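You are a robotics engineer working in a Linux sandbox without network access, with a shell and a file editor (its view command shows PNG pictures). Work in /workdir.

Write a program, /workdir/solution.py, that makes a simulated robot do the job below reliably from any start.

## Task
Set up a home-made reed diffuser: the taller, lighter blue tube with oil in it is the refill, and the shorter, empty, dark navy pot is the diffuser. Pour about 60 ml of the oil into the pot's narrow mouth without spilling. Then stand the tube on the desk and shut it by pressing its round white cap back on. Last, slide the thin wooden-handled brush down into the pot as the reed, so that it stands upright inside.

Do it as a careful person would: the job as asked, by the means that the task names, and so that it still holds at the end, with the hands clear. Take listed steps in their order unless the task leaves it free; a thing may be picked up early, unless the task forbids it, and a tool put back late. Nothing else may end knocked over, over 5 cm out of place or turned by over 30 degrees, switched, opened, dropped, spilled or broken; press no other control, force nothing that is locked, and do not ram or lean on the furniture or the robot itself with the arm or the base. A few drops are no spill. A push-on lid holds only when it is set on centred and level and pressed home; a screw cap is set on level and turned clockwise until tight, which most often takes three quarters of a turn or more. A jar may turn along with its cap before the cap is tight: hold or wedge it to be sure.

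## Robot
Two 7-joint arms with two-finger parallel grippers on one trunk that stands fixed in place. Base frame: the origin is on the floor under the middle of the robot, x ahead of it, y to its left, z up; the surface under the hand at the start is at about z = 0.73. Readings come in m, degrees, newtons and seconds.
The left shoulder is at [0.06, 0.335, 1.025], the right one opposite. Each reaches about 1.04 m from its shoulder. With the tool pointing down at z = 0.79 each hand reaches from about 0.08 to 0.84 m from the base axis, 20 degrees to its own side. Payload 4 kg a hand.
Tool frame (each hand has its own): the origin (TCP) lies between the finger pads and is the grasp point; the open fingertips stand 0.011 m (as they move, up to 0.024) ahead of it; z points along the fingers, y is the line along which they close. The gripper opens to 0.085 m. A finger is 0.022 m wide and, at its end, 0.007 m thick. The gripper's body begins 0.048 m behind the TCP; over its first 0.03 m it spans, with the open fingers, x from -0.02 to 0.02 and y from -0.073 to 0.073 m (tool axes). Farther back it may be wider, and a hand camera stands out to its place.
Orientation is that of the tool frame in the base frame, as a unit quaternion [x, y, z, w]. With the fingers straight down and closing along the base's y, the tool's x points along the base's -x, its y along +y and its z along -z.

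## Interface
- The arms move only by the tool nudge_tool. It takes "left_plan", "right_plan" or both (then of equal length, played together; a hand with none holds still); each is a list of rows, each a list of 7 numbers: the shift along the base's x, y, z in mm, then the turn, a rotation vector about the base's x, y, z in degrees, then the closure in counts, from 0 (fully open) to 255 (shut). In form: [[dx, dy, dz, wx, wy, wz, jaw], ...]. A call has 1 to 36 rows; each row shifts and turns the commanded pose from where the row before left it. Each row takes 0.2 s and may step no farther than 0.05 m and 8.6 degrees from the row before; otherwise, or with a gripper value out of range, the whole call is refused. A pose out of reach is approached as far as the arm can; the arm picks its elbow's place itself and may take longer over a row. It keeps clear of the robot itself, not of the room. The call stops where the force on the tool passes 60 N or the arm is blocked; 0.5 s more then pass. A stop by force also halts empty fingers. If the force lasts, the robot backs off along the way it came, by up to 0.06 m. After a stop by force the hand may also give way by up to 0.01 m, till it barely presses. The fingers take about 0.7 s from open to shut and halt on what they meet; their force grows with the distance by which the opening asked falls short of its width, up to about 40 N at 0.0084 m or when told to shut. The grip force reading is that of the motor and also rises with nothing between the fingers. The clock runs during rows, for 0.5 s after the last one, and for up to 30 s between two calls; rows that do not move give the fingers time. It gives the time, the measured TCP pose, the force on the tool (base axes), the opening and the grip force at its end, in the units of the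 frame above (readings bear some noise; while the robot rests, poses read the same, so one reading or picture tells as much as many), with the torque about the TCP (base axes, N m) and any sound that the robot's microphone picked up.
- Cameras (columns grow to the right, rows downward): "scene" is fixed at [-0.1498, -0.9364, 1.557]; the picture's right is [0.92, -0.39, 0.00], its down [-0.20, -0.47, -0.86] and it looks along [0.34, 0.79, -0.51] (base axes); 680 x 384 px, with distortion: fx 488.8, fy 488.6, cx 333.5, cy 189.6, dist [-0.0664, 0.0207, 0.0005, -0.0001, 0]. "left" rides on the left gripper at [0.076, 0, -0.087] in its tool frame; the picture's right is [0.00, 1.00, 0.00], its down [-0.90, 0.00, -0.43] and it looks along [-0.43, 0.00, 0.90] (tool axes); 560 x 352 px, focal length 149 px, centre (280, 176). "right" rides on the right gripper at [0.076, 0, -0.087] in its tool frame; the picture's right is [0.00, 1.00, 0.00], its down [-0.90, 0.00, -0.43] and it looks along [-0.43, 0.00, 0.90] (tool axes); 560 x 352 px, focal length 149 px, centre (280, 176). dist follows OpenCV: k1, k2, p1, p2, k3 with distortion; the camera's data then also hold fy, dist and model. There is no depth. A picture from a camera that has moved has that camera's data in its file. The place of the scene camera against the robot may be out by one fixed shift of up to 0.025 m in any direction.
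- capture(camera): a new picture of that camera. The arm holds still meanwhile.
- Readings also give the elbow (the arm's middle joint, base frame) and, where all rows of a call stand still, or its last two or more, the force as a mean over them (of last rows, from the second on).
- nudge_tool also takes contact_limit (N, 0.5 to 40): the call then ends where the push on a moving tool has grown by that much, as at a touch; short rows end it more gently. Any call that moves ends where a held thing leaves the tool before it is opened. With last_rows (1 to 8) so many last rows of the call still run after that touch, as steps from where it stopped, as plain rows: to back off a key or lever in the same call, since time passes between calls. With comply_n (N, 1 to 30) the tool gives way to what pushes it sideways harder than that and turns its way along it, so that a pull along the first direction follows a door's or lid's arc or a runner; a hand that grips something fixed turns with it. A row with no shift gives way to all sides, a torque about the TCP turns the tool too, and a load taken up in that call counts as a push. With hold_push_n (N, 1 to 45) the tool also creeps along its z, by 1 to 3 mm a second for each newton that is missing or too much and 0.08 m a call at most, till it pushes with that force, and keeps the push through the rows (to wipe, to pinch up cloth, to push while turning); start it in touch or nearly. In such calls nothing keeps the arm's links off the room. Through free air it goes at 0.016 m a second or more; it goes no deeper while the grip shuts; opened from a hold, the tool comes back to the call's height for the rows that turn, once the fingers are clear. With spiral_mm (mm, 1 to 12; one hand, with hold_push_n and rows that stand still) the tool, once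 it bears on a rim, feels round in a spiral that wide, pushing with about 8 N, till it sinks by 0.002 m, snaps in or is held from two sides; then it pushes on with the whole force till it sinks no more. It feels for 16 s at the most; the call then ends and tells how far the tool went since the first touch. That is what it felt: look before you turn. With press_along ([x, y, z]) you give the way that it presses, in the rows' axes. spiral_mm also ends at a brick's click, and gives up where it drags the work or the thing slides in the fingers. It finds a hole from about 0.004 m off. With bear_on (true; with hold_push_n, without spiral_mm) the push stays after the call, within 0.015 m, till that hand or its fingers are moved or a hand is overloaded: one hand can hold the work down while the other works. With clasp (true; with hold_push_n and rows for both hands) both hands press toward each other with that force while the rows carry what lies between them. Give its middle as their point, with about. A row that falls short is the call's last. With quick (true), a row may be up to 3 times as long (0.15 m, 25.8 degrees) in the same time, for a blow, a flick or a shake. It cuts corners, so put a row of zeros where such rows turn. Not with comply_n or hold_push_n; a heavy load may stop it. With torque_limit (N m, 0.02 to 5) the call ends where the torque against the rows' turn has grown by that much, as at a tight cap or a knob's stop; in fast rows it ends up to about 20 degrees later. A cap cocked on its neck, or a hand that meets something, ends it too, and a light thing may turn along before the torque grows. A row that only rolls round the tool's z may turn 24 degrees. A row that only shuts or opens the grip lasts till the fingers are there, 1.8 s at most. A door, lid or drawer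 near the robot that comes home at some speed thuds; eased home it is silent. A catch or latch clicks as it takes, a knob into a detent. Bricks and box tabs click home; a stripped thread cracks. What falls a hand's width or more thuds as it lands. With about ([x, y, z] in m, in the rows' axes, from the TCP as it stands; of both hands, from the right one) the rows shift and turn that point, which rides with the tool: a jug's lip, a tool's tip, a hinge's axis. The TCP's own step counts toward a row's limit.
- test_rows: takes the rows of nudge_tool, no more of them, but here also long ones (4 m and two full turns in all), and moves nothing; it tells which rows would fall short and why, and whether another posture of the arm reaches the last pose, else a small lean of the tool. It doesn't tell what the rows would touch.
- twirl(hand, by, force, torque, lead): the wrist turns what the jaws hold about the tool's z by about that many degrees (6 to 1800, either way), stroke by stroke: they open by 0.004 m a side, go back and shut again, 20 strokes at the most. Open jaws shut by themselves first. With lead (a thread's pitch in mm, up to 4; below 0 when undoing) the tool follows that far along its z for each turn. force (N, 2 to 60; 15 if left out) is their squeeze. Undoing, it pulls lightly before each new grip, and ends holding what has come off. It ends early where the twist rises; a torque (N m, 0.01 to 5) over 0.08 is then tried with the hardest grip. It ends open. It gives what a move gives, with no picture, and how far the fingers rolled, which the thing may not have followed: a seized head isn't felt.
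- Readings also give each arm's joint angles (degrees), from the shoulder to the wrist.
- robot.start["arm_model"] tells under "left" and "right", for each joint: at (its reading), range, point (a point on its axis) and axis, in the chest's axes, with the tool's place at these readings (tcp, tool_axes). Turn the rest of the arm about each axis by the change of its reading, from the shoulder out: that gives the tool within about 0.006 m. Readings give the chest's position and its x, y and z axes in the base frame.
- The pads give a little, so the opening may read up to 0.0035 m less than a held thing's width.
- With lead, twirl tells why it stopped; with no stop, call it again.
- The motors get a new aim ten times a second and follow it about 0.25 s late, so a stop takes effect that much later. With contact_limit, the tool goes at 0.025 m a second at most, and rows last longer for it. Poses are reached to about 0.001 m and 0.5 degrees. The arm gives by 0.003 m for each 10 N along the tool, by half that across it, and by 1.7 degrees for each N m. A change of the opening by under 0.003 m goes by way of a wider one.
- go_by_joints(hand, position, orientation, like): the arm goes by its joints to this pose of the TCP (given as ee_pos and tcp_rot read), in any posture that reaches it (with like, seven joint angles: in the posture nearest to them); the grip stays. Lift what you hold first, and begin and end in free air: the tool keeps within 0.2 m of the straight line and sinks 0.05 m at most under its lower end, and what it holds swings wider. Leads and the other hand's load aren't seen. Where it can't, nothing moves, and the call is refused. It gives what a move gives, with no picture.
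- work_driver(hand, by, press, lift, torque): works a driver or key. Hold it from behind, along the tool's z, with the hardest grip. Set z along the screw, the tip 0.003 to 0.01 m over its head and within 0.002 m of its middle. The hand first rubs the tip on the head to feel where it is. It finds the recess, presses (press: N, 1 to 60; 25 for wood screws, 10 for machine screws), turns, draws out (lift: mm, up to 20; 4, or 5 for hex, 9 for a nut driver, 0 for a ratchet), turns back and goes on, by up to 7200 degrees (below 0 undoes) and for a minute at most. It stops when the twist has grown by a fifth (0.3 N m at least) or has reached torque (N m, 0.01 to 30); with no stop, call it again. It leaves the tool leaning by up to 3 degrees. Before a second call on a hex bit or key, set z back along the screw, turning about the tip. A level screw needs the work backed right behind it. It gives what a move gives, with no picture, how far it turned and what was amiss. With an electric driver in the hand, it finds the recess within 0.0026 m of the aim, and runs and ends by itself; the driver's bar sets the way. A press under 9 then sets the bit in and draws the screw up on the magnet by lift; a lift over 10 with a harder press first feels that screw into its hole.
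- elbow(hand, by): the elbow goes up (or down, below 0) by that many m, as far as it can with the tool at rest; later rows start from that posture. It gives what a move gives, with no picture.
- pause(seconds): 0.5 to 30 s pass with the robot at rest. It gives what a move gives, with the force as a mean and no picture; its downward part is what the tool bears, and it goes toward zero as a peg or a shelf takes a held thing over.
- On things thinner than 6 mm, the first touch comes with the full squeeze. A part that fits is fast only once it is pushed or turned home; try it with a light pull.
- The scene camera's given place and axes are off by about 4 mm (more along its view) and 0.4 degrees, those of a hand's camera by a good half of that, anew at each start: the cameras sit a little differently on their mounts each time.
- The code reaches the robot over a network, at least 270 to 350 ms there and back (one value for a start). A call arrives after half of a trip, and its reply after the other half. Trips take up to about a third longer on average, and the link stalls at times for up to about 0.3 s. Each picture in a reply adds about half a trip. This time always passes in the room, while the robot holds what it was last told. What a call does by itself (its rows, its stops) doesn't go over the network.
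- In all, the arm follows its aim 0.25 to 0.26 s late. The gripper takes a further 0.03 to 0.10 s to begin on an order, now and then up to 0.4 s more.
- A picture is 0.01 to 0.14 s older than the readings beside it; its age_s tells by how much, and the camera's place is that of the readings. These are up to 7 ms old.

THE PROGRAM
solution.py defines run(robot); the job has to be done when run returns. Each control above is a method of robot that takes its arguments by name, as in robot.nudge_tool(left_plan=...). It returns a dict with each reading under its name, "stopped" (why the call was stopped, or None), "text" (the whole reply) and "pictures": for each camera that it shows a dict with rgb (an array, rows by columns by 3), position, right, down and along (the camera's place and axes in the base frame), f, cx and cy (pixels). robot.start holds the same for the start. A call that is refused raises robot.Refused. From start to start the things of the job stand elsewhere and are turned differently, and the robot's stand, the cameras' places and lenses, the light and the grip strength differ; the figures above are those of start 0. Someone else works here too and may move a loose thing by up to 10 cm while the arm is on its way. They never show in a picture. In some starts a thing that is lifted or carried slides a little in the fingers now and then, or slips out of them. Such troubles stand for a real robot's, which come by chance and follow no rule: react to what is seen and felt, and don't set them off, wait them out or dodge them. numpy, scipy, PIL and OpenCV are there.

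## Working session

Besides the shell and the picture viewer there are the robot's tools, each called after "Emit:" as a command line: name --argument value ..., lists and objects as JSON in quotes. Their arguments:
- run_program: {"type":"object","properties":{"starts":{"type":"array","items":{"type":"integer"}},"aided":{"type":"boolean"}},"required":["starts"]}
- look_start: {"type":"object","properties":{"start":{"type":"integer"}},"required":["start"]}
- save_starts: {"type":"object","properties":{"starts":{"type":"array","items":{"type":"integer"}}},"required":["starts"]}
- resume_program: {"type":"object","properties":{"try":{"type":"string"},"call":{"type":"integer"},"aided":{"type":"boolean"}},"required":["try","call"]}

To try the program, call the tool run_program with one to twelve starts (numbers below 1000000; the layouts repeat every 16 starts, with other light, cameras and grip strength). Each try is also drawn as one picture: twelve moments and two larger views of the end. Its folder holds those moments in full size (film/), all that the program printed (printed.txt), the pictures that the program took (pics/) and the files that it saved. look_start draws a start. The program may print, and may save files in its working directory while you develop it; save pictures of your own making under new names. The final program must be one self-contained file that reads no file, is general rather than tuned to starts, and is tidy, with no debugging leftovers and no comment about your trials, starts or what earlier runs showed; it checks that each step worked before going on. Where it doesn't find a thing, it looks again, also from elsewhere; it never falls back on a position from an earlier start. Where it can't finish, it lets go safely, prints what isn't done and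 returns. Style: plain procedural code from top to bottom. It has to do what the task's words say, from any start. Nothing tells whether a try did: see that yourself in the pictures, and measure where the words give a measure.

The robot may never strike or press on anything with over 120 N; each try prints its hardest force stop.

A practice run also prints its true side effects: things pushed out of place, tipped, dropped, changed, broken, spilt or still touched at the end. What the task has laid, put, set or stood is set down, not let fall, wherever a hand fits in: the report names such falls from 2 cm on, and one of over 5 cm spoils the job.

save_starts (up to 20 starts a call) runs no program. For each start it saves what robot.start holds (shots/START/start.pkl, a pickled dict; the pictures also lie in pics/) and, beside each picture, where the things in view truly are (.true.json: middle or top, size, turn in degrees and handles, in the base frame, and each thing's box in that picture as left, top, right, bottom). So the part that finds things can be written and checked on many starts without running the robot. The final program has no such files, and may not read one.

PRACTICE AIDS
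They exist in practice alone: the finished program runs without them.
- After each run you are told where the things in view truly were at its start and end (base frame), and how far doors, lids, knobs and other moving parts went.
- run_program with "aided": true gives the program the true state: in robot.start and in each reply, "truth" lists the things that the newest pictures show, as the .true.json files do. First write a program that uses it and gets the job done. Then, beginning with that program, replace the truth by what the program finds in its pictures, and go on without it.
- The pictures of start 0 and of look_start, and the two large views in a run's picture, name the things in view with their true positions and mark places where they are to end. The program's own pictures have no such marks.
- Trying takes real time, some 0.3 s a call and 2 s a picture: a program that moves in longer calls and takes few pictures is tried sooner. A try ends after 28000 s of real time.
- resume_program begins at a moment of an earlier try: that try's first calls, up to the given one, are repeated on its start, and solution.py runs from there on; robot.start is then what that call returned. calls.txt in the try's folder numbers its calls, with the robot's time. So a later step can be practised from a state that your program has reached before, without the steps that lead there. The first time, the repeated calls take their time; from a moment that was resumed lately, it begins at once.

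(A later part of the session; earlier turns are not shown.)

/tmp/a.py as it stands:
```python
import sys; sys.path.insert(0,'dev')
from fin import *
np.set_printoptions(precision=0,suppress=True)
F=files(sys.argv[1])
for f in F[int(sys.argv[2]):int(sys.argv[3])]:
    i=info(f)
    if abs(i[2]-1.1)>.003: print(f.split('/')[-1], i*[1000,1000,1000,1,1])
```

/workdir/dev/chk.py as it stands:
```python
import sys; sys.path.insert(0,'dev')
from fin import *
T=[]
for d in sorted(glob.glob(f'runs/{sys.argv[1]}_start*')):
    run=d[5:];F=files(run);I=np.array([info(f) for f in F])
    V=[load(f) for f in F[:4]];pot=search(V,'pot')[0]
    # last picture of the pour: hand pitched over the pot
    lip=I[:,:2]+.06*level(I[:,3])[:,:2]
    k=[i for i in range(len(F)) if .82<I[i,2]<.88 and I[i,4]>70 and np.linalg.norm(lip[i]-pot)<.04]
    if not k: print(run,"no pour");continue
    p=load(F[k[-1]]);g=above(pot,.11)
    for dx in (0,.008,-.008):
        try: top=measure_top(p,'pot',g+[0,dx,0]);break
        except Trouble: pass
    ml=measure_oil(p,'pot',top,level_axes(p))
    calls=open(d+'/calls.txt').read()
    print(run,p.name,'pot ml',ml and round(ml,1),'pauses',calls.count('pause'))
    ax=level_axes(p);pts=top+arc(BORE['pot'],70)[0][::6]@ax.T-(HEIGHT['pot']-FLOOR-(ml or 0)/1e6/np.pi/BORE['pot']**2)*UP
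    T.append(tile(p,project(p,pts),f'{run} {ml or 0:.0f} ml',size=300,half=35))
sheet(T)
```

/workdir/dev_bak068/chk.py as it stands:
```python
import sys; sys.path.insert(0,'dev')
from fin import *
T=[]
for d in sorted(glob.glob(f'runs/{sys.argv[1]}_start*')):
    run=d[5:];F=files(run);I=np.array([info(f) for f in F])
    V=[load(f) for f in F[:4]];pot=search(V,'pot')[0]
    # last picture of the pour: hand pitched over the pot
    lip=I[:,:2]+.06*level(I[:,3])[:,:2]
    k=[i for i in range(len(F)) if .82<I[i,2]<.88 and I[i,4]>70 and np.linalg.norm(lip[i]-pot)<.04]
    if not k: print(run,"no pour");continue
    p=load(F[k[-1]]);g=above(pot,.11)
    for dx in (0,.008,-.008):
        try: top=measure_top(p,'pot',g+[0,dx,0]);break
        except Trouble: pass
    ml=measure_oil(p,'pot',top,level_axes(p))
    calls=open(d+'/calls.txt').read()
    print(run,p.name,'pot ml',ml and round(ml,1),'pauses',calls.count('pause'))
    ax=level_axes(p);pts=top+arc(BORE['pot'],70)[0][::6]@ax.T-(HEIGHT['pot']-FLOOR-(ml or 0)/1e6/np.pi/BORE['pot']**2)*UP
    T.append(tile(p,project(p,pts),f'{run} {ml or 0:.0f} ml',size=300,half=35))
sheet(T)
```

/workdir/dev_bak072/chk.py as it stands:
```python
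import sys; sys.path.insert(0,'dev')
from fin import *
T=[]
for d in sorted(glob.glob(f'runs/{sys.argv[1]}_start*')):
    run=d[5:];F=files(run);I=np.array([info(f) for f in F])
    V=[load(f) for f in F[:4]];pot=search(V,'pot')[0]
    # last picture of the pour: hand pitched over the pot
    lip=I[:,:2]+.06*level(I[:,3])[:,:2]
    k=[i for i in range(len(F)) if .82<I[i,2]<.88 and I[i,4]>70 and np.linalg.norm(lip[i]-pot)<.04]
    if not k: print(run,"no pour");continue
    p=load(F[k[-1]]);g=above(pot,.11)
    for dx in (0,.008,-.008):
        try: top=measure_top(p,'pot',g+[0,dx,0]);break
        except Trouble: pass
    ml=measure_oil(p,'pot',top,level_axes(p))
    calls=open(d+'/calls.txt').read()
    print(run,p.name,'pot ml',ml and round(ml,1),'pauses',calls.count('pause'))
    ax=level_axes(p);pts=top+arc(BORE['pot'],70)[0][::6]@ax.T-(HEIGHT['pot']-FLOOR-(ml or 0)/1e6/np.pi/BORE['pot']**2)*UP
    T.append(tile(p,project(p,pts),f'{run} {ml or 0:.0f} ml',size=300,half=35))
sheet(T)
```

Emit:
run_program --starts '[207,208,209,210,211,212,213,214,215,216,217,218]' --aided false

```text
start 207: the program ran to its end; ended at 376 s after 152 calls; force stops 0; side effects: none; picture: runs/074_start207/film.png
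truly, at the start (base frame, m): ball tube middle [0.489, -0.079, 0.797], turned -66.0 degrees; brush pot middle [0.45, 0.331, 0.785], turned -115.0 degrees; dusting brush middle [0.4, -0.222, 0.734], turned -180.0 degrees; brush pot top [0.45, 0.331, 0.736], turned -115.0 degrees; sponge middle [0.545, 0.13, 0.746]; mug middle [0.57, 0.3, 0.777], turned -140.0 degrees; ball tube cap middle [0.35, -0.15, 0.741], turned 180.0 degrees; table tennis ball middle [0.585, -0.18, 0.754], turned 179.0 degrees; table tennis ball middle [0.57, -0.115, 0.754], turned -15.0 degrees; plastic tub middle [0.817, 0.012, 0.956], turned 180.0 degrees; table tennis ball middle [0.598, -0.07, 0.754], turned -112.0 degrees
truly, at the end (base frame, m): ball tube middle [0.471, -0.006, 0.797], turned -67.0 degrees; brush pot middle [0.45, 0.331, 0.785], turned -115.0 degrees; dusting brush middle [0.446, 0.312, 0.833], turned 166.0 degrees; brush pot top [0.45, 0.331, 0.736], turned -115.0 degrees; mug middle [0.57, 0.3, 0.777], turned -140.0 degrees; table tennis ball middle [0.585, -0.18, 0.754], turned 179.0 degrees; usb stick middle [0.586, -0.325, 0.734], turned -110.0 degrees; cracked ball middle [0.646, -0.197, 0.751], turned -83.0 degrees; ball tube cap middle [0.471, -0.006, 0.868], turned 180.0 degrees; sponge middle [0.545, 0.13, 0.746]; table tennis ball middle [0.57, -0.115, 0.754], turned -15.0 degrees; table tennis ball middle [0.64, -0.125, 0.754], turned 82.0 degrees; ball tray middle [0.61, -0.13, 0.746], turned 180.0 degrees; table tennis ball middle [0.598, -0.07, 0.754], turned -112.0 degrees; plastic tub middle [0.817, 0.012, 0.956], turned 180.0 degrees; table tennis ball middle [0.65, -0.065, 0.754], turned 151.0 degrees

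start 208: the program ran to its end; ended at 388 s after 152 calls; force stops 0; side effects: none; picture: runs/074_start208/film.png
truly, at the start (base frame, m): ball tube middle [0.44, -0.068, 0.797], turned 120.0 degrees; brush pot middle [0.303, 0.355, 0.785], turned -98.0 degrees; dusting brush middle [0.4, -0.222, 0.734], turned -180.0 degrees; brush pot top [0.303, 0.355, 0.736], turned -98.0 degrees; mug middle [0.57, 0.3, 0.777], turned -140.0 degrees; sponge middle [0.545, 0.13, 0.746]; ball tube cap middle [0.35, -0.15, 0.741], turned 180.0 degrees
truly, at the end (base frame, m): ball tube middle [0.466, -0.006, 0.797], turned 120.0 degrees; brush pot middle [0.303, 0.355, 0.785], turned -98.0 degrees; dusting brush middle [0.312, 0.337, 0.834], turned -167.0 degrees; brush pot top [0.303, 0.355, 0.736], turned -98.0 degrees; mug middle [0.57, 0.3, 0.777], turned -140.0 degrees; table tennis ball middle [0.585, -0.18, 0.754], turned 179.0 degrees; usb stick middle [0.586, -0.325, 0.734], turned -110.0 degrees; cracked ball middle [0.646, -0.197, 0.751], turned -83.0 degrees; ball tube cap middle [0.466, -0.006, 0.868], turned -180.0 degrees; sponge middle [0.545, 0.13, 0.746]; table tennis ball middle [0.57, -0.115, 0.754], turned -15.0 degrees; table tennis ball middle [0.64, -0.125, 0.754], turned 82.0 degrees; ball tray middle [0.61, -0.13, 0.746], turned 180.0 degrees; table tennis ball middle [0.598, -0.07, 0.754], turned -112.0 degrees; plastic tub middle [0.817, 0.012, 0.956], turned 180.0 degrees; table tennis ball middle [0.65, -0.065, 0.754], turned 151.0 degrees

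start 209: the program ran to its end; ended at 530 s after 219 calls; force stops 0; side effects: none; picture: runs/074_start209/film.png
truly, at the start (base frame, m): ball tube middle [0.483, -0.156, 0.797], turned -108.0 degrees; brush pot middle [0.312, 0.259, 0.785], turned 65.0 degrees; dusting brush middle [0.4, -0.272, 0.734], turned -180.0 degrees; brush pot top [0.312, 0.259, 0.736], turned 65.0 degrees; table tennis ball middle [0.585, -0.23, 0.754], turned 179.0 degrees; ball tube cap middle [0.35, -0.2, 0.741], turned 180.0 degrees; usb stick middle [0.586, -0.375, 0.734], turned -110.0 degrees; table tennis ball middle [0.57, -0.165, 0.754], turned -15.0 degrees; cracked ball middle [0.646, -0.247, 0.751], turned -83.0 degrees; ball tray middle [0.61, -0.18, 0.746], turned 180.0 degrees; table tennis ball middle [0.64, -0.175, 0.754], turned 82.0 degrees; table tennis ball middle [0.598, -0.12, 0.754], turned -112.0 degrees; table tennis ball middle [0.65, -0.115, 0.754], turned 151.0 degrees; sponge middle [0.545, 0.08, 0.746]
truly, at the end (base frame, m): ball tube middle [0.475, -0.067, 0.797], turned -111.0 degrees; brush pot middle [0.312, 0.259, 0.785], turned 65.0 degrees; dusting brush middle [0.326, 0.245, 0.834], turned -134.0 degrees; brush pot top [0.312, 0.259, 0.736], turned 65.0 degrees; ball tube cap middle [0.475, -0.067, 0.869], turned -178.0 degrees; mug middle [0.57, 0.25, 0.777], turned -140.0 degrees; table tennis ball middle [0.585, -0.23, 0.754], turned 179.0 degrees; cracked ball middle [0.646, -0.247, 0.751], turned -83.0 degrees; table tennis ball middle [0.57, -0.165, 0.754], turned -15.0 degrees; usb stick middle [0.586, -0.375, 0.734], turned -110.0 degrees; table tennis ball middle [0.64, -0.175, 0.754], turned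 82.0 degrees; ball tray middle [0.61, -0.18, 0.746], turned 180.0 degrees; table tennis ball middle [0.598, -0.12, 0.754], turned -112.0 degrees; table tennis ball middle [0.65, -0.115, 0.754], turned 151.0 degrees; plastic tub middle [0.817, -0.038, 0.956], turned 180.0 degrees; sponge middle [0.545, 0.08, 0.746]
While pouring the oil and standing the tube on the desk: the tube has slipped in the fingers.
While bringing the brush to the pot: a move was stopped in row 5 (right hand): the held thing left the tool; the commanded pose is now the measured one.
While standing the brush in the pot: the brush does not stand in the pot.

start 210: the program ran to its end; ended at 454 s after 186 calls; force stops 0; side effects: none; picture: runs/074_start210/film.png
truly, at the start (base frame, m): ball tube middle [0.437, -0.057, 0.797], turned -86.0 degrees; brush pot middle [0.485, 0.196, 0.785], turned -75.0 degrees; dusting brush middle [0.45, -0.222, 0.734], turned -180.0 degrees; brush pot top [0.485, 0.196, 0.736], turned -75.0 degrees; ball tube cap middle [0.4, -0.15, 0.741], turned 180.0 degrees; sponge middle [0.595, 0.13, 0.746]; table tennis ball middle [0.62, -0.115, 0.754], turned -15.0 degrees; table tennis ball middle [0.635, -0.18, 0.754], turned 179.0 degrees; mug middle [0.62, 0.3, 0.777], turned -140.0 degrees
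truly, at the end (base frame, m): ball tube middle [0.411, 0.013, 0.797], turned -83.0 degrees; brush pot middle [0.485, 0.196, 0.785], turned -75.0 degrees; dusting brush middle [0.49, 0.177, 0.834], turned -166.0 degrees; brush pot top [0.485, 0.196, 0.736], turned -75.0 degrees; mug middle [0.62, 0.3, 0.777], turned -140.0 degrees; usb stick middle [0.636, -0.325, 0.734], turned -110.0 degrees; table tennis ball middle [0.635, -0.18, 0.754], turned 179.0 degrees; ball tube cap middle [0.411, 0.013, 0.868], turned 180.0 degrees; cracked ball middle [0.696, -0.197, 0.751], turned -83.0 degrees; sponge middle [0.595, 0.13, 0.746]; table tennis ball middle [0.62, -0.115, 0.754], turned -15.0 degrees; table tennis ball middle [0.69, -0.125, 0.754], turned 82.0 degrees; ball tray middle [0.66, -0.13, 0.746], turned 180.0 degrees; table tennis ball middle [0.648, -0.07, 0.754], turned -112.0 degrees; table tennis ball middle [0.7, -0.065, 0.754], turned 151.0 degrees
While bringing the brush to the pot: a move was stopped in row 5 (right hand): the held thing left the tool; the commanded pose is now the measured one.
While standing the brush in the pot: the brush does not stand in the pot.

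start 211: the program ran to its end; ended at 460 s after 191 calls; force stops 0; side effects: none; picture: runs/074_start211/film.png
truly, at the start (base frame, m): ball tube middle [0.485, -0.064, 0.797], turned -47.0 degrees; brush pot middle [0.393, 0.196, 0.785], turned 116.0 degrees; dusting brush middle [0.4, -0.222, 0.734], turned -180.0 degrees; brush pot top [0.393, 0.196, 0.736], turned 116.0 degrees; ball tube cap middle [0.35, -0.15, 0.741], turned 180.0 degrees; table tennis ball middle [0.57, -0.115, 0.754], turned -15.0 degrees; table tennis ball middle [0.585, -0.18, 0.754], turned 179.0 degrees; sponge middle [0.545, 0.13, 0.746]; table tennis ball middle [0.598, -0.07, 0.754], turned -112.0 degrees; ball tray middle [0.61, -0.13, 0.746], turned 180.0 degrees; table tennis ball middle [0.64, -0.125, 0.754], turned 82.0 degrees; cracked ball middle [0.646, -0.197, 0.751], turned -83.0 degrees; mug middle [0.57, 0.3, 0.777], turned -140.0 degrees; usb stick middle [0.586, -0.325, 0.734], turned -110.0 degrees; table tennis ball middle [0.65, -0.065, 0.754], turned 151.0 degrees; plastic tub middle [0.817, 0.012, 0.956], turned 180.0 degrees
truly, at the end (base frame, m): ball tube middle [0.467, -0.014, 0.797], turned -52.0 degrees; brush pot middle [0.393, 0.196, 0.785], turned 116.0 degrees; dusting brush middle [0.382, 0.18, 0.833], turned 148.0 degrees; brush pot top [0.393, 0.196, 0.736], turned 116.0 degrees; mug middle [0.57, 0.3, 0.777], turned -140.0 degrees; table tennis ball middle [0.585, -0.18, 0.754], turned 179.0 degrees; usb stick middle [0.586, -0.325, 0.734], turned -110.0 degrees; ball tube cap middle [0.467, -0.014, 0.868], turned 180.0 degrees; cracked ball middle [0.646, -0.197, 0.751], turned -83.0 degrees; sponge middle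 [0.545, 0.13, 0.746]; table tennis ball middle [0.57, -0.115, 0.754], turned -15.0 degrees; table tennis ball middle [0.64, -0.125, 0.754], turned 82.0 degrees; ball tray middle [0.61, -0.13, 0.746], turned 180.0 degrees; table tennis ball middle [0.598, -0.07, 0.754], turned -112.0 degrees; table tennis ball middle [0.65, -0.065, 0.754], turned 151.0 degrees
While bringing the brush to the pot: a move was stopped in row 8 (left hand): the held thing left the tool; the commanded pose is now the measured one.
While standing the brush in the pot: the brush does not stand in the pot.

start 212: the program ran to its end; ended at 387 s after 154 calls; force stops 0; side effects: none; picture: runs/074_start212/film.png
truly, at the start (base frame, m): ball tube middle [0.454, -0.153, 0.797], turned 92.0 degrees; brush pot middle [0.322, 0.301, 0.785], turned 2.0 degrees; dusting brush middle [0.4, -0.272, 0.734], turned -180.0 degrees; brush pot top [0.322, 0.301, 0.736], turned 2.0 degrees; sponge middle [0.545, 0.08, 0.746]; mug middle [0.57, 0.25, 0.777], turned -140.0 degrees; ball tube cap middle [0.35, -0.2, 0.741], turned 180.0 degrees; plastic tub middle [0.817, -0.038, 0.956], turned 180.0 degrees; table tennis ball middle [0.585, -0.23, 0.754], turned 179.0 degrees
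truly, at the end (base frame, m): ball tube middle [0.465, -0.055, 0.797], turned 96.0 degrees; brush pot middle [0.322, 0.301, 0.785], turned 2.0 degrees; dusting brush middle [0.34, 0.291, 0.834], turned -134.0 degrees; brush pot top [0.322, 0.301, 0.736], turned 2.0 degrees; mug middle [0.57, 0.25, 0.777], turned -140.0 degrees; ball tube cap middle [0.465, -0.055, 0.868], turned 179.0 degrees; table tennis ball middle [0.585, -0.23, 0.754], turned 179.0 degrees; cracked ball middle [0.646, -0.247, 0.751], turned -83.0 degrees; table tennis ball middle [0.57, -0.165, 0.754], turned -15.0 degrees; usb stick middle [0.586, -0.375, 0.734], turned -110.0 degrees; table tennis ball middle [0.64, -0.175, 0.754], turned 82.0 degrees; ball tray middle [0.61, -0.18, 0.746], turned 180.0 degrees; table tennis ball middle [0.598, -0.12, 0.754], turned -112.0 degrees; table tennis ball middle [0.65, -0.115, 0.754], turned 151.0 degrees; plastic tub middle [0.817, -0.038, 0.956], turned 180.0 degrees; sponge middle [0.545, 0.08, 0.746]

start 213: the program ran to its end; ended at 352 s after 140 calls; force stops 0; side effects: none; picture: runs/074_start213/film.png
truly, at the start (base frame, m): ball tube middle [0.417, -0.045, 0.797], turned -155.0 degrees; brush pot middle [0.52, 0.017, 0.785], turned 85.0 degrees; dusting brush middle [0.4, -0.222, 0.734], turned -180.0 degrees; brush pot top [0.52, 0.017, 0.736], turned 85.0 degrees; table tennis ball middle [0.585, -0.18, 0.754], turned 179.0 degrees; usb stick middle [0.586, -0.325, 0.734], turned -110.0 degrees; sponge middle [0.545, 0.13, 0.746]; ball tube cap middle [0.35, -0.15, 0.741], turned 180.0 degrees; table tennis ball middle [0.57, -0.115, 0.754], turned -15.0 degrees; cracked ball middle [0.646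, -0.197, 0.751], turned -83.0 degrees; table tennis ball middle [0.64, -0.125, 0.754], turned 82.0 degrees; ball tray middle [0.61, -0.13, 0.746], turned 180.0 degrees; plastic tub middle [0.817, 0.012, 0.956], turned 180.0 degrees; mug middle [0.57, 0.3, 0.777], turned -140.0 degrees; table tennis ball middle [0.598, -0.07, 0.754], turned -112.0 degrees; table tennis ball middle [0.65, -0.065, 0.754], turned 151.0 degrees
truly, at the end (base frame, m): ball tube middle [0.377, 0.018, 0.797], turned -155.0 degrees; brush pot middle [0.52, 0.017, 0.785], turned 85.0 degrees; dusting brush middle [0.521, -0.003, 0.834], turned 180.0 degrees; brush pot top [0.52, 0.017, 0.736], turned 85.0 degrees; mug middle [0.57, 0.3, 0.777], turned -140.0 degrees; table tennis ball middle [0.585, -0.18, 0.754], turned 179.0 degrees; usb stick middle [0.586, -0.325, 0.734], turned -110.0 degrees; cracked ball middle [0.646, -0.197, 0.751], turned -83.0 degrees; sponge middle [0.545, 0.13, 0.746]; table tennis ball middle [0.57, -0.115, 0.754], turned -15.0 degrees; ball tube cap middle [0.377, 0.018, 0.868], turned 180.0 degrees; table tennis ball middle [0.64, -0.125, 0.754], turned 82.0 degrees; ball tray middle [0.61, -0.13, 0.746], turned 180.0 degrees; table tennis ball middle [0.598, -0.07, 0.754], turned -112.0 degrees; plastic tub middle [0.817, 0.012, 0.956], turned 180.0 degrees; table tennis ball middle [0.65, -0.065, 0.754], turned 151.0 degrees

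start 214: the program ran to its end; ended at 357 s after 138 calls; force stops 0; side effects: none; picture: runs/074_start214/film.png
truly, at the start (base frame, m): ball tube middle [0.376, -0.015, 0.797], turned 63.0 degrees; brush pot middle [0.279, 0.028, 0.785], turned 151.0 degrees; dusting brush middle [0.4, -0.222, 0.734], turned -180.0 degrees; brush pot top [0.279, 0.028, 0.736], turned 151.0 degrees; sponge middle [0.545, 0.13, 0.746]; mug middle [0.57, 0.3, 0.777], turned -140.0 degrees; table tennis ball middle [0.598, -0.07, 0.754], turned -112.0 degrees; plastic tub middle [0.817, 0.012, 0.956], turned 180.0 degrees; ball tube cap middle [0.35, -0.15, 0.741], turned 180.0 degrees; table tennis ball middle [0.57, -0.115, 0.754], turned -15.0 degrees; table tennis ball middle [0.65, -0.065, 0.754], turned 151.0 degrees; table tennis ball middle [0.585, -0.18, 0.754], turned 179.0 degrees
truly, at the end (base frame, m): ball tube middle [0.417, 0.015, 0.797], turned 64.0 degrees; brush pot middle [0.279, 0.028, 0.785], turned 151.0 degrees; dusting brush middle [0.288, 0.011, 0.834], turned -150.0 degrees; brush pot top [0.279, 0.028, 0.736], turned 151.0 degrees; mug middle [0.57, 0.3, 0.777], turned -140.0 degrees; table tennis ball middle [0.585, -0.18, 0.754], turned 179.0 degrees; usb stick middle [0.586, -0.325, 0.734], turned -110.0 degrees; cracked ball middle [0.646, -0.197, 0.751], turned -83.0 degrees; ball tube cap middle [0.417, 0.015, 0.868], turned 180.0 degrees; sponge middle [0.545, 0.13, 0.746]; table tennis ball middle [0.57, -0.115, 0.754], turned -15.0 degrees; table tennis ball middle [0.64, -0.125, 0.754], turned 82.0 degrees; ball tray middle [0.61, -0.13, 0.746], turned 180.0 degrees; table tennis ball middle [0.598, -0.07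, 0.754], turned -112.0 degrees; plastic tub middle [0.817, 0.012, 0.956], turned 180.0 degrees; table tennis ball middle [0.65, -0.065, 0.754], turned 151.0 degrees
truly, parts that move: top pedestal drawer slides from 0 (shut) to 455 (open) mm: 0 at the start, 0 to 0 on the way, 0 at the end

start 215: the program ran to its end; ended at 436 s after 185 calls; force stops 0; side effects: none; picture: runs/074_start215/film.png
truly, at the start (base frame, m): ball tube middle [0.447, -0.066, 0.797], turned -112.0 degrees; brush pot middle [0.481, 0.093, 0.785], turned -67.0 degrees; dusting brush middle [0.45, -0.222, 0.734], turned -180.0 degrees; brush pot top [0.481, 0.093, 0.736], turned -67.0 degrees; ball tube cap middle [0.4, -0.15, 0.741], turned 180.0 degrees
truly, at the end (base frame, m): ball tube middle [0.371, -0.012, 0.797], turned -113.0 degrees; brush pot middle [0.481, 0.093, 0.785], turned -67.0 degrees; dusting brush middle [0.485, 0.074, 0.833], turned -165.0 degrees; brush pot top [0.481, 0.093, 0.736], turned -67.0 degrees; mug middle [0.62, 0.3, 0.777], turned -140.0 degrees; usb stick middle [0.636, -0.325, 0.734], turned -110.0 degrees; table tennis ball middle [0.635, -0.18, 0.754], turned 179.0 degrees; cracked ball middle [0.696, -0.197, 0.751], turned -83.0 degrees; sponge middle [0.595, 0.13, 0.746]; table tennis ball middle [0.62, -0.115, 0.754], turned -15.0 degrees; ball tube cap middle [0.371, -0.012, 0.868], turned 180.0 degrees; table tennis ball middle [0.69, -0.125, 0.754], turned 82.0 degrees; ball tray middle [0.66, -0.13, 0.746], turned 180.0 degrees; table tennis ball middle [0.648, -0.07, 0.754], turned -112.0 degrees; table tennis ball middle [0.7, -0.065, 0.754], turned 151.0 degrees
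While bringing the brush to the pot: the fingers missed the brush.
While standing the brush in the pot: the brush does not stand in the pot.

start 216: the program ran to its end; ended at 345 s after 138 calls; force stops 0; side effects: none; picture: runs/074_start216/film.png
truly, at the start (base frame, m): ball tube middle [0.457, -0.074, 0.797], turned 124.0 degrees; brush pot middle [0.409, 0.01, 0.785], turned 139.0 degrees; dusting brush middle [0.4, -0.222, 0.734], turned -180.0 degrees; brush pot top [0.409, 0.01, 0.736], turned 139.0 degrees; sponge middle [0.545, 0.13, 0.746]; mug middle [0.57, 0.3, 0.777], turned -140.0 degrees; ball tube cap middle [0.35, -0.15, 0.741], turned 180.0 degrees; plastic tub middle [0.817, 0.012, 0.956], turned 180.0 degrees
truly, at the end (base frame, m): ball tube middle [0.499, -0.051, 0.797], turned 124.0 degrees; brush pot middle [0.409, 0.01, 0.785], turned 139.0 degrees; dusting brush middle [0.391, 0.003, 0.833], turned 120.0 degrees; brush pot top [0.409, 0.01, 0.736], turned 139.0 degrees; mug middle [0.57, 0.3, 0.777], turned -140.0 degrees; ball tube cap middle [0.499, -0.051, 0.869], turned 180.0 degrees; table tennis ball middle [0.585, -0.18, 0.754], turned 179.0 degrees; usb stick middle [0.586, -0.325, 0.734], turned -110.0 degrees; cracked ball middle [0.646, -0.197, 0.751], turned -83.0 degrees; sponge middle [0.545, 0.13, 0.746]; table tennis ball middle [0.57, -0.115, 0.754], turned -15.0 degrees; table tennis ball middle [0.64, -0.125, 0.754], turned 82.0 degrees; ball tray middle [0.61, -0.13, 0.746], turned 180.0 degrees; table tennis ball middle [0.598, -0.07, 0.754], turned -112.0 degrees; table tennis ball middle [0.65, -0.065, 0.754], turned 151.0 degrees

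start 217: the program ran to its end; ended at 490 s after 210 calls; force stops 0; side effects: none; picture: runs/074_start217/film.png
truly, at the start (base frame, m): ball tube middle [0.456, -0.059, 0.797], turned -24.0 degrees; brush pot middle [0.567, -0.033, 0.785], turned -17.0 degrees; dusting brush middle [0.45, -0.272, 0.734], turned -180.0 degrees; brush pot top [0.567, -0.033, 0.736], turned -17.0 degrees; ball tube cap middle [0.4, -0.2, 0.741], turned 180.0 degrees; table tennis ball middle [0.635, -0.23, 0.754], turned 179.0 degrees; table tennis ball middle [0.62, -0.165, 0.754], turned -15.0 degrees; usb stick middle [0.636, -0.375, 0.734], turned -110.0 degrees; cracked ball middle [0.696, -0.247, 0.751], turned -83.0 degrees; ball tray middle [0.66, -0.18, 0.746], turned 180.0 degrees; table tennis ball middle [0.648, -0.12, 0.754], turned -112.0 degrees; table tennis ball middle [0.69, -0.175, 0.754], turned 82.0 degrees; table tennis ball middle [0.7, -0.115, 0.754], turned 151.0 degrees
truly, at the end (base frame, m): ball tube middle [0.426, -0.038, 0.797], turned -22.0 degrees; brush pot middle [0.567, -0.033, 0.785], turned -17.0 degrees; dusting brush middle [0.566, -0.052, 0.832], turned -2.0 degrees; brush pot top [0.567, -0.033, 0.736], turned -17.0 degrees; mug middle [0.62, 0.25, 0.777], turned -140.0 degrees; table tennis ball middle [0.635, -0.23, 0.754], turned 179.0 degrees; ball tube cap middle [0.426, -0.038, 0.868], turned 180.0 degrees; table tennis ball middle [0.62, -0.165, 0.754], turned -15.0 degrees; usb stick middle [0.636, -0.375, 0.734], turned -110.0 degrees; cracked ball middle [0.696, -0.247, 0.751], turned -83.0 degrees; table tennis ball middle [0.69, -0.175, 0.754], turned 82.0 degrees; ball tray middle [0.66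, -0.18, 0.746], turned 180.0 degrees; table tennis ball middle [0.648, -0.12, 0.754], turned -112.0 degrees; sponge middle [0.595, 0.08, 0.746]; table tennis ball middle [0.7, -0.115, 0.754], turned 151.0 degrees; plastic tub middle [0.867, -0.038, 0.956], turned 180.0 degrees
While bringing the brush to the pot: a move was stopped in row 8 (right hand): the held thing left the tool; the commanded pose is now the measured one.
While standing the brush in the pot: the brush does not stand in the pot.
While bringing the brush to the pot: the fingers missed the brush.
While standing the brush in the pot: the brush does not stand in the pot.

start 218: the program ran to its end; ended at 357 s after 142 calls; force stops 0; side effects: none; picture: runs/074_start218/film.png
truly, at the start (base frame, m): ball tube middle [0.398, -0.071, 0.797], turned 34.0 degrees; brush pot middle [0.34, 0.163, 0.785], turned 102.0 degrees; dusting brush middle [0.4, -0.222, 0.734], turned -180.0 degrees; brush pot top [0.34, 0.163, 0.736], turned 102.0 degrees; sponge middle [0.545, 0.13, 0.746]; mug middle [0.57, 0.3, 0.777], turned -140.0 degrees; ball tube cap middle [0.35, -0.15, 0.741], turned 180.0 degrees; table tennis ball middle [0.585, -0.18, 0.754], turned 179.0 degrees; table tennis ball middle [0.57, -0.115, 0.754], turned -15.0 degrees
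truly, at the end (base frame, m): ball tube middle [0.401, 0.022, 0.797], turned 35.0 degrees; brush pot middle [0.34, 0.163, 0.785], turned 102.0 degrees; dusting brush middle [0.33, 0.147, 0.832], turned 150.0 degrees; brush pot top [0.34, 0.163, 0.736], turned 102.0 degrees; mug middle [0.57, 0.3, 0.777], turned -140.0 degrees; table tennis ball middle [0.585, -0.18, 0.754], turned 179.0 degrees; usb stick middle [0.586, -0.325, 0.734], turned -110.0 degrees; cracked ball middle [0.646, -0.197, 0.751], turned -83.0 degrees; ball tube cap middle [0.401, 0.022, 0.868], turned 180.0 degrees; table tennis ball middle [0.57, -0.115, 0.754], turned -15.0 degrees; sponge middle [0.545, 0.13, 0.746]; table tennis ball middle [0.64, -0.125, 0.754], turned 82.0 degrees; ball tray middle [0.61, -0.13, 0.746], turned 180.0 degrees; table tennis ball middle [0.598, -0.07, 0.754], turned -112.0 degrees; plastic tub middle [0.817, 0.012, 0.956], turned 180.0 degrees; table tennis ball middle [0.65, -0.065, 0.754], turned 151.0 degrees
```

```bash
cd /workdir; python dev/chk.py 074 | awk '{printf "%s %s %s; ", $1,$5,$7}'; echo; cmp solution.py dev/final_v11.py && echo same; for n in 215 217; do echo == $n; python /tmp/a.py 074_start$n -45 300 | awk '$0 ~ / (80|81|92)[0-9]\. /' | tail -7; done
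```

```text
074_start207 60.3 3; 074_start208 57.7 3; 074_start209 61.2 3; 074_start210 61.4 3; 074_start211 56.3 4; 074_start212 64.5 3; 074_start213 61.1 3; 074_start214 61.5 3; 074_start215 59.2 4; 074_start216 59.6 3; 074_start217 56.6 3; 074_start218 60.6 3; 
same
== 215
068_left.png [372. -12. 804.  30.  33.]
089_right.png [ 402. -147.  925.    0.   90.]
097_right.png [296. -14. 925.   0.  90.]
131_right.png [ 450. -143.  925.   90.  105.]
133_right.png [ 448. -144.  807.   90.  105.]
172_right.png [ 384. -172.  926.   90.   95.]
174_right.png [ 384. -172.  810.   90.   95.]
== 217
096_right.png [352. -37. 925.  -0.  90.]
130_right.png [ 450. -203.  925.   90.  100.]
132_right.png [ 449. -200.  810.   90.  100.]
170_right.png [ 435. -190.  923.   90.   95.]
173_right.png [ 430. -194.  812.   90.   95.]
210_right.png [ 434. -244.  924.   90.  105.]
212_right.png [ 429. -243.  808.   90.  105.]
```

View /workdir/dev/v.png

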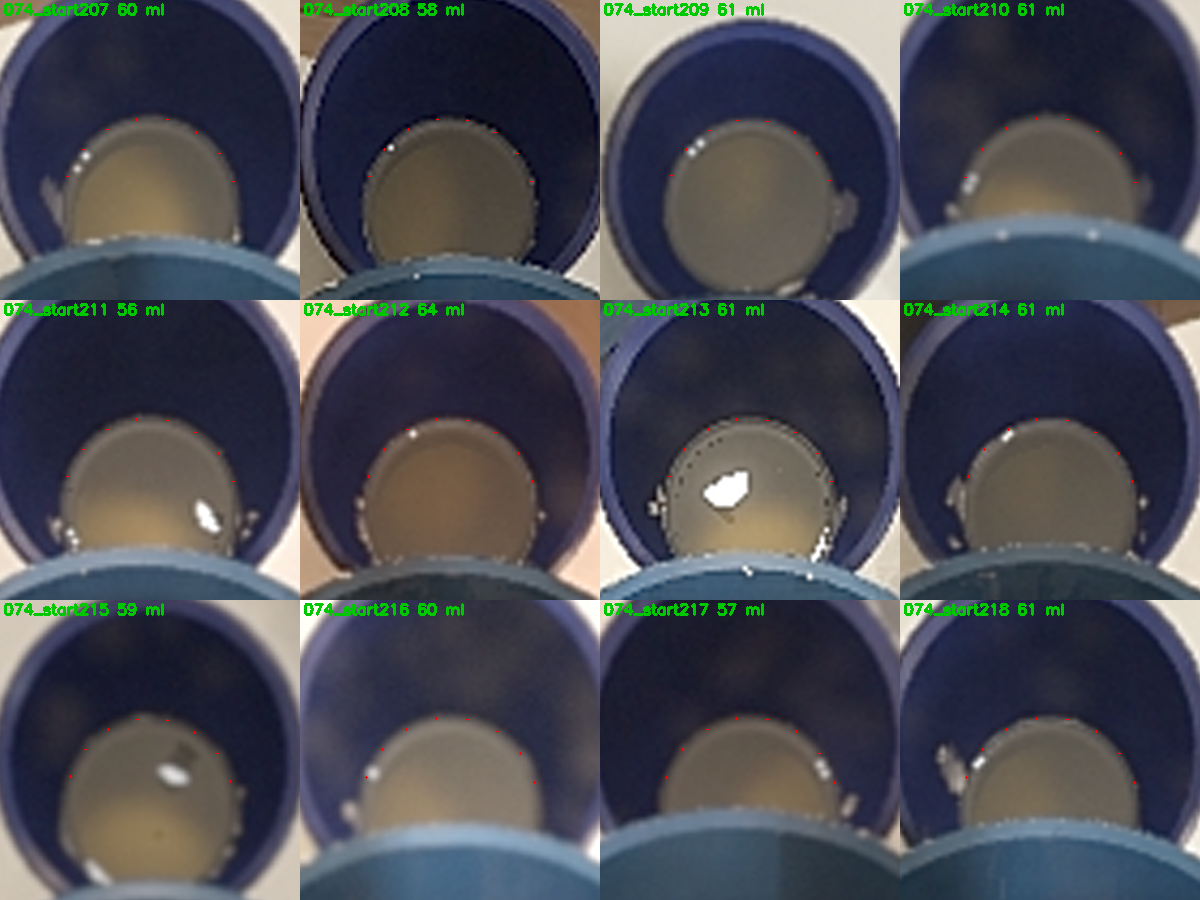

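View /workdir/runs/074_start217/film.png

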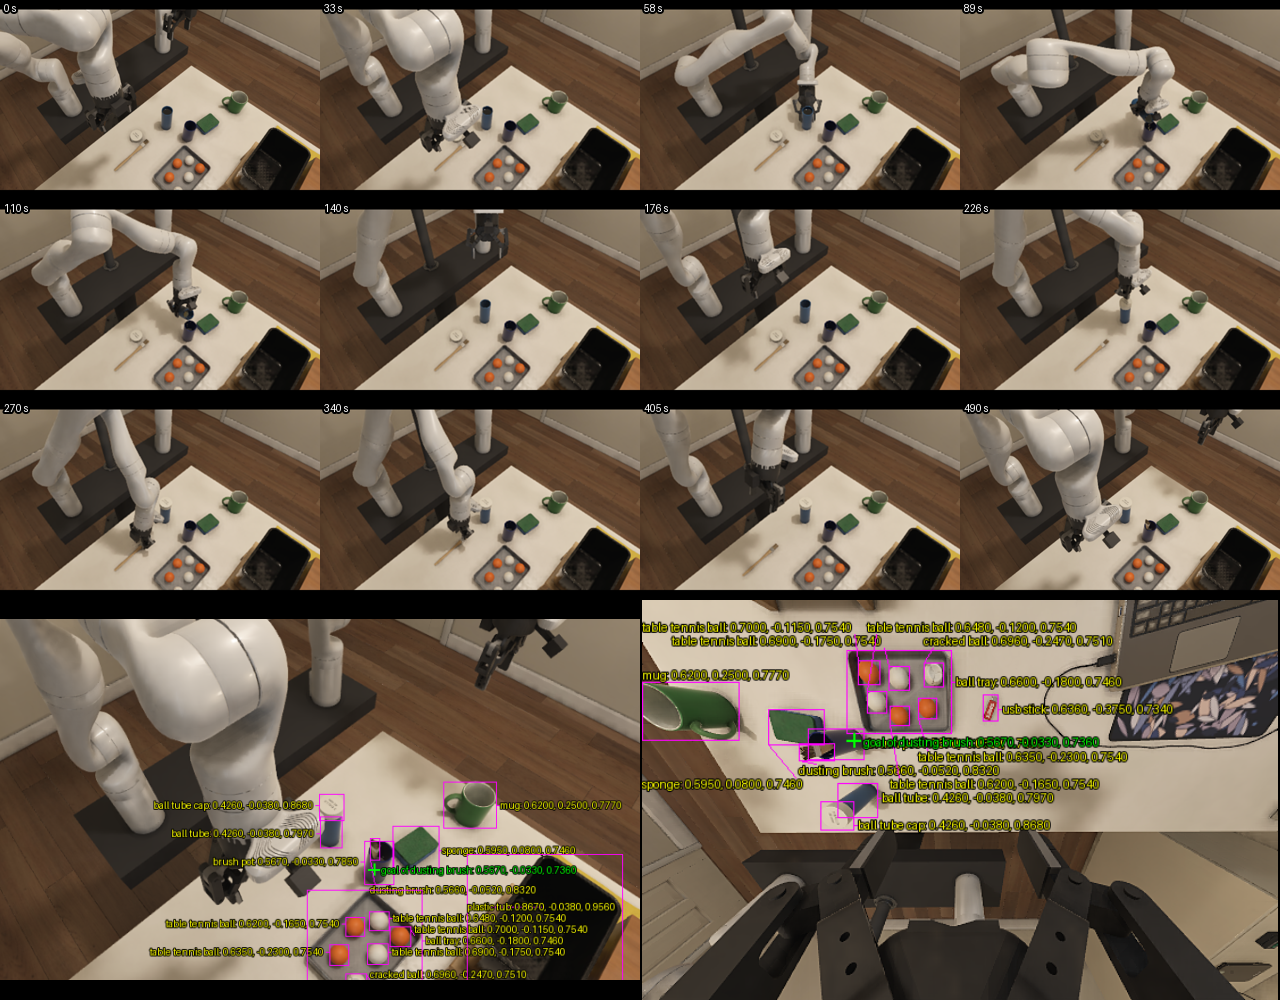

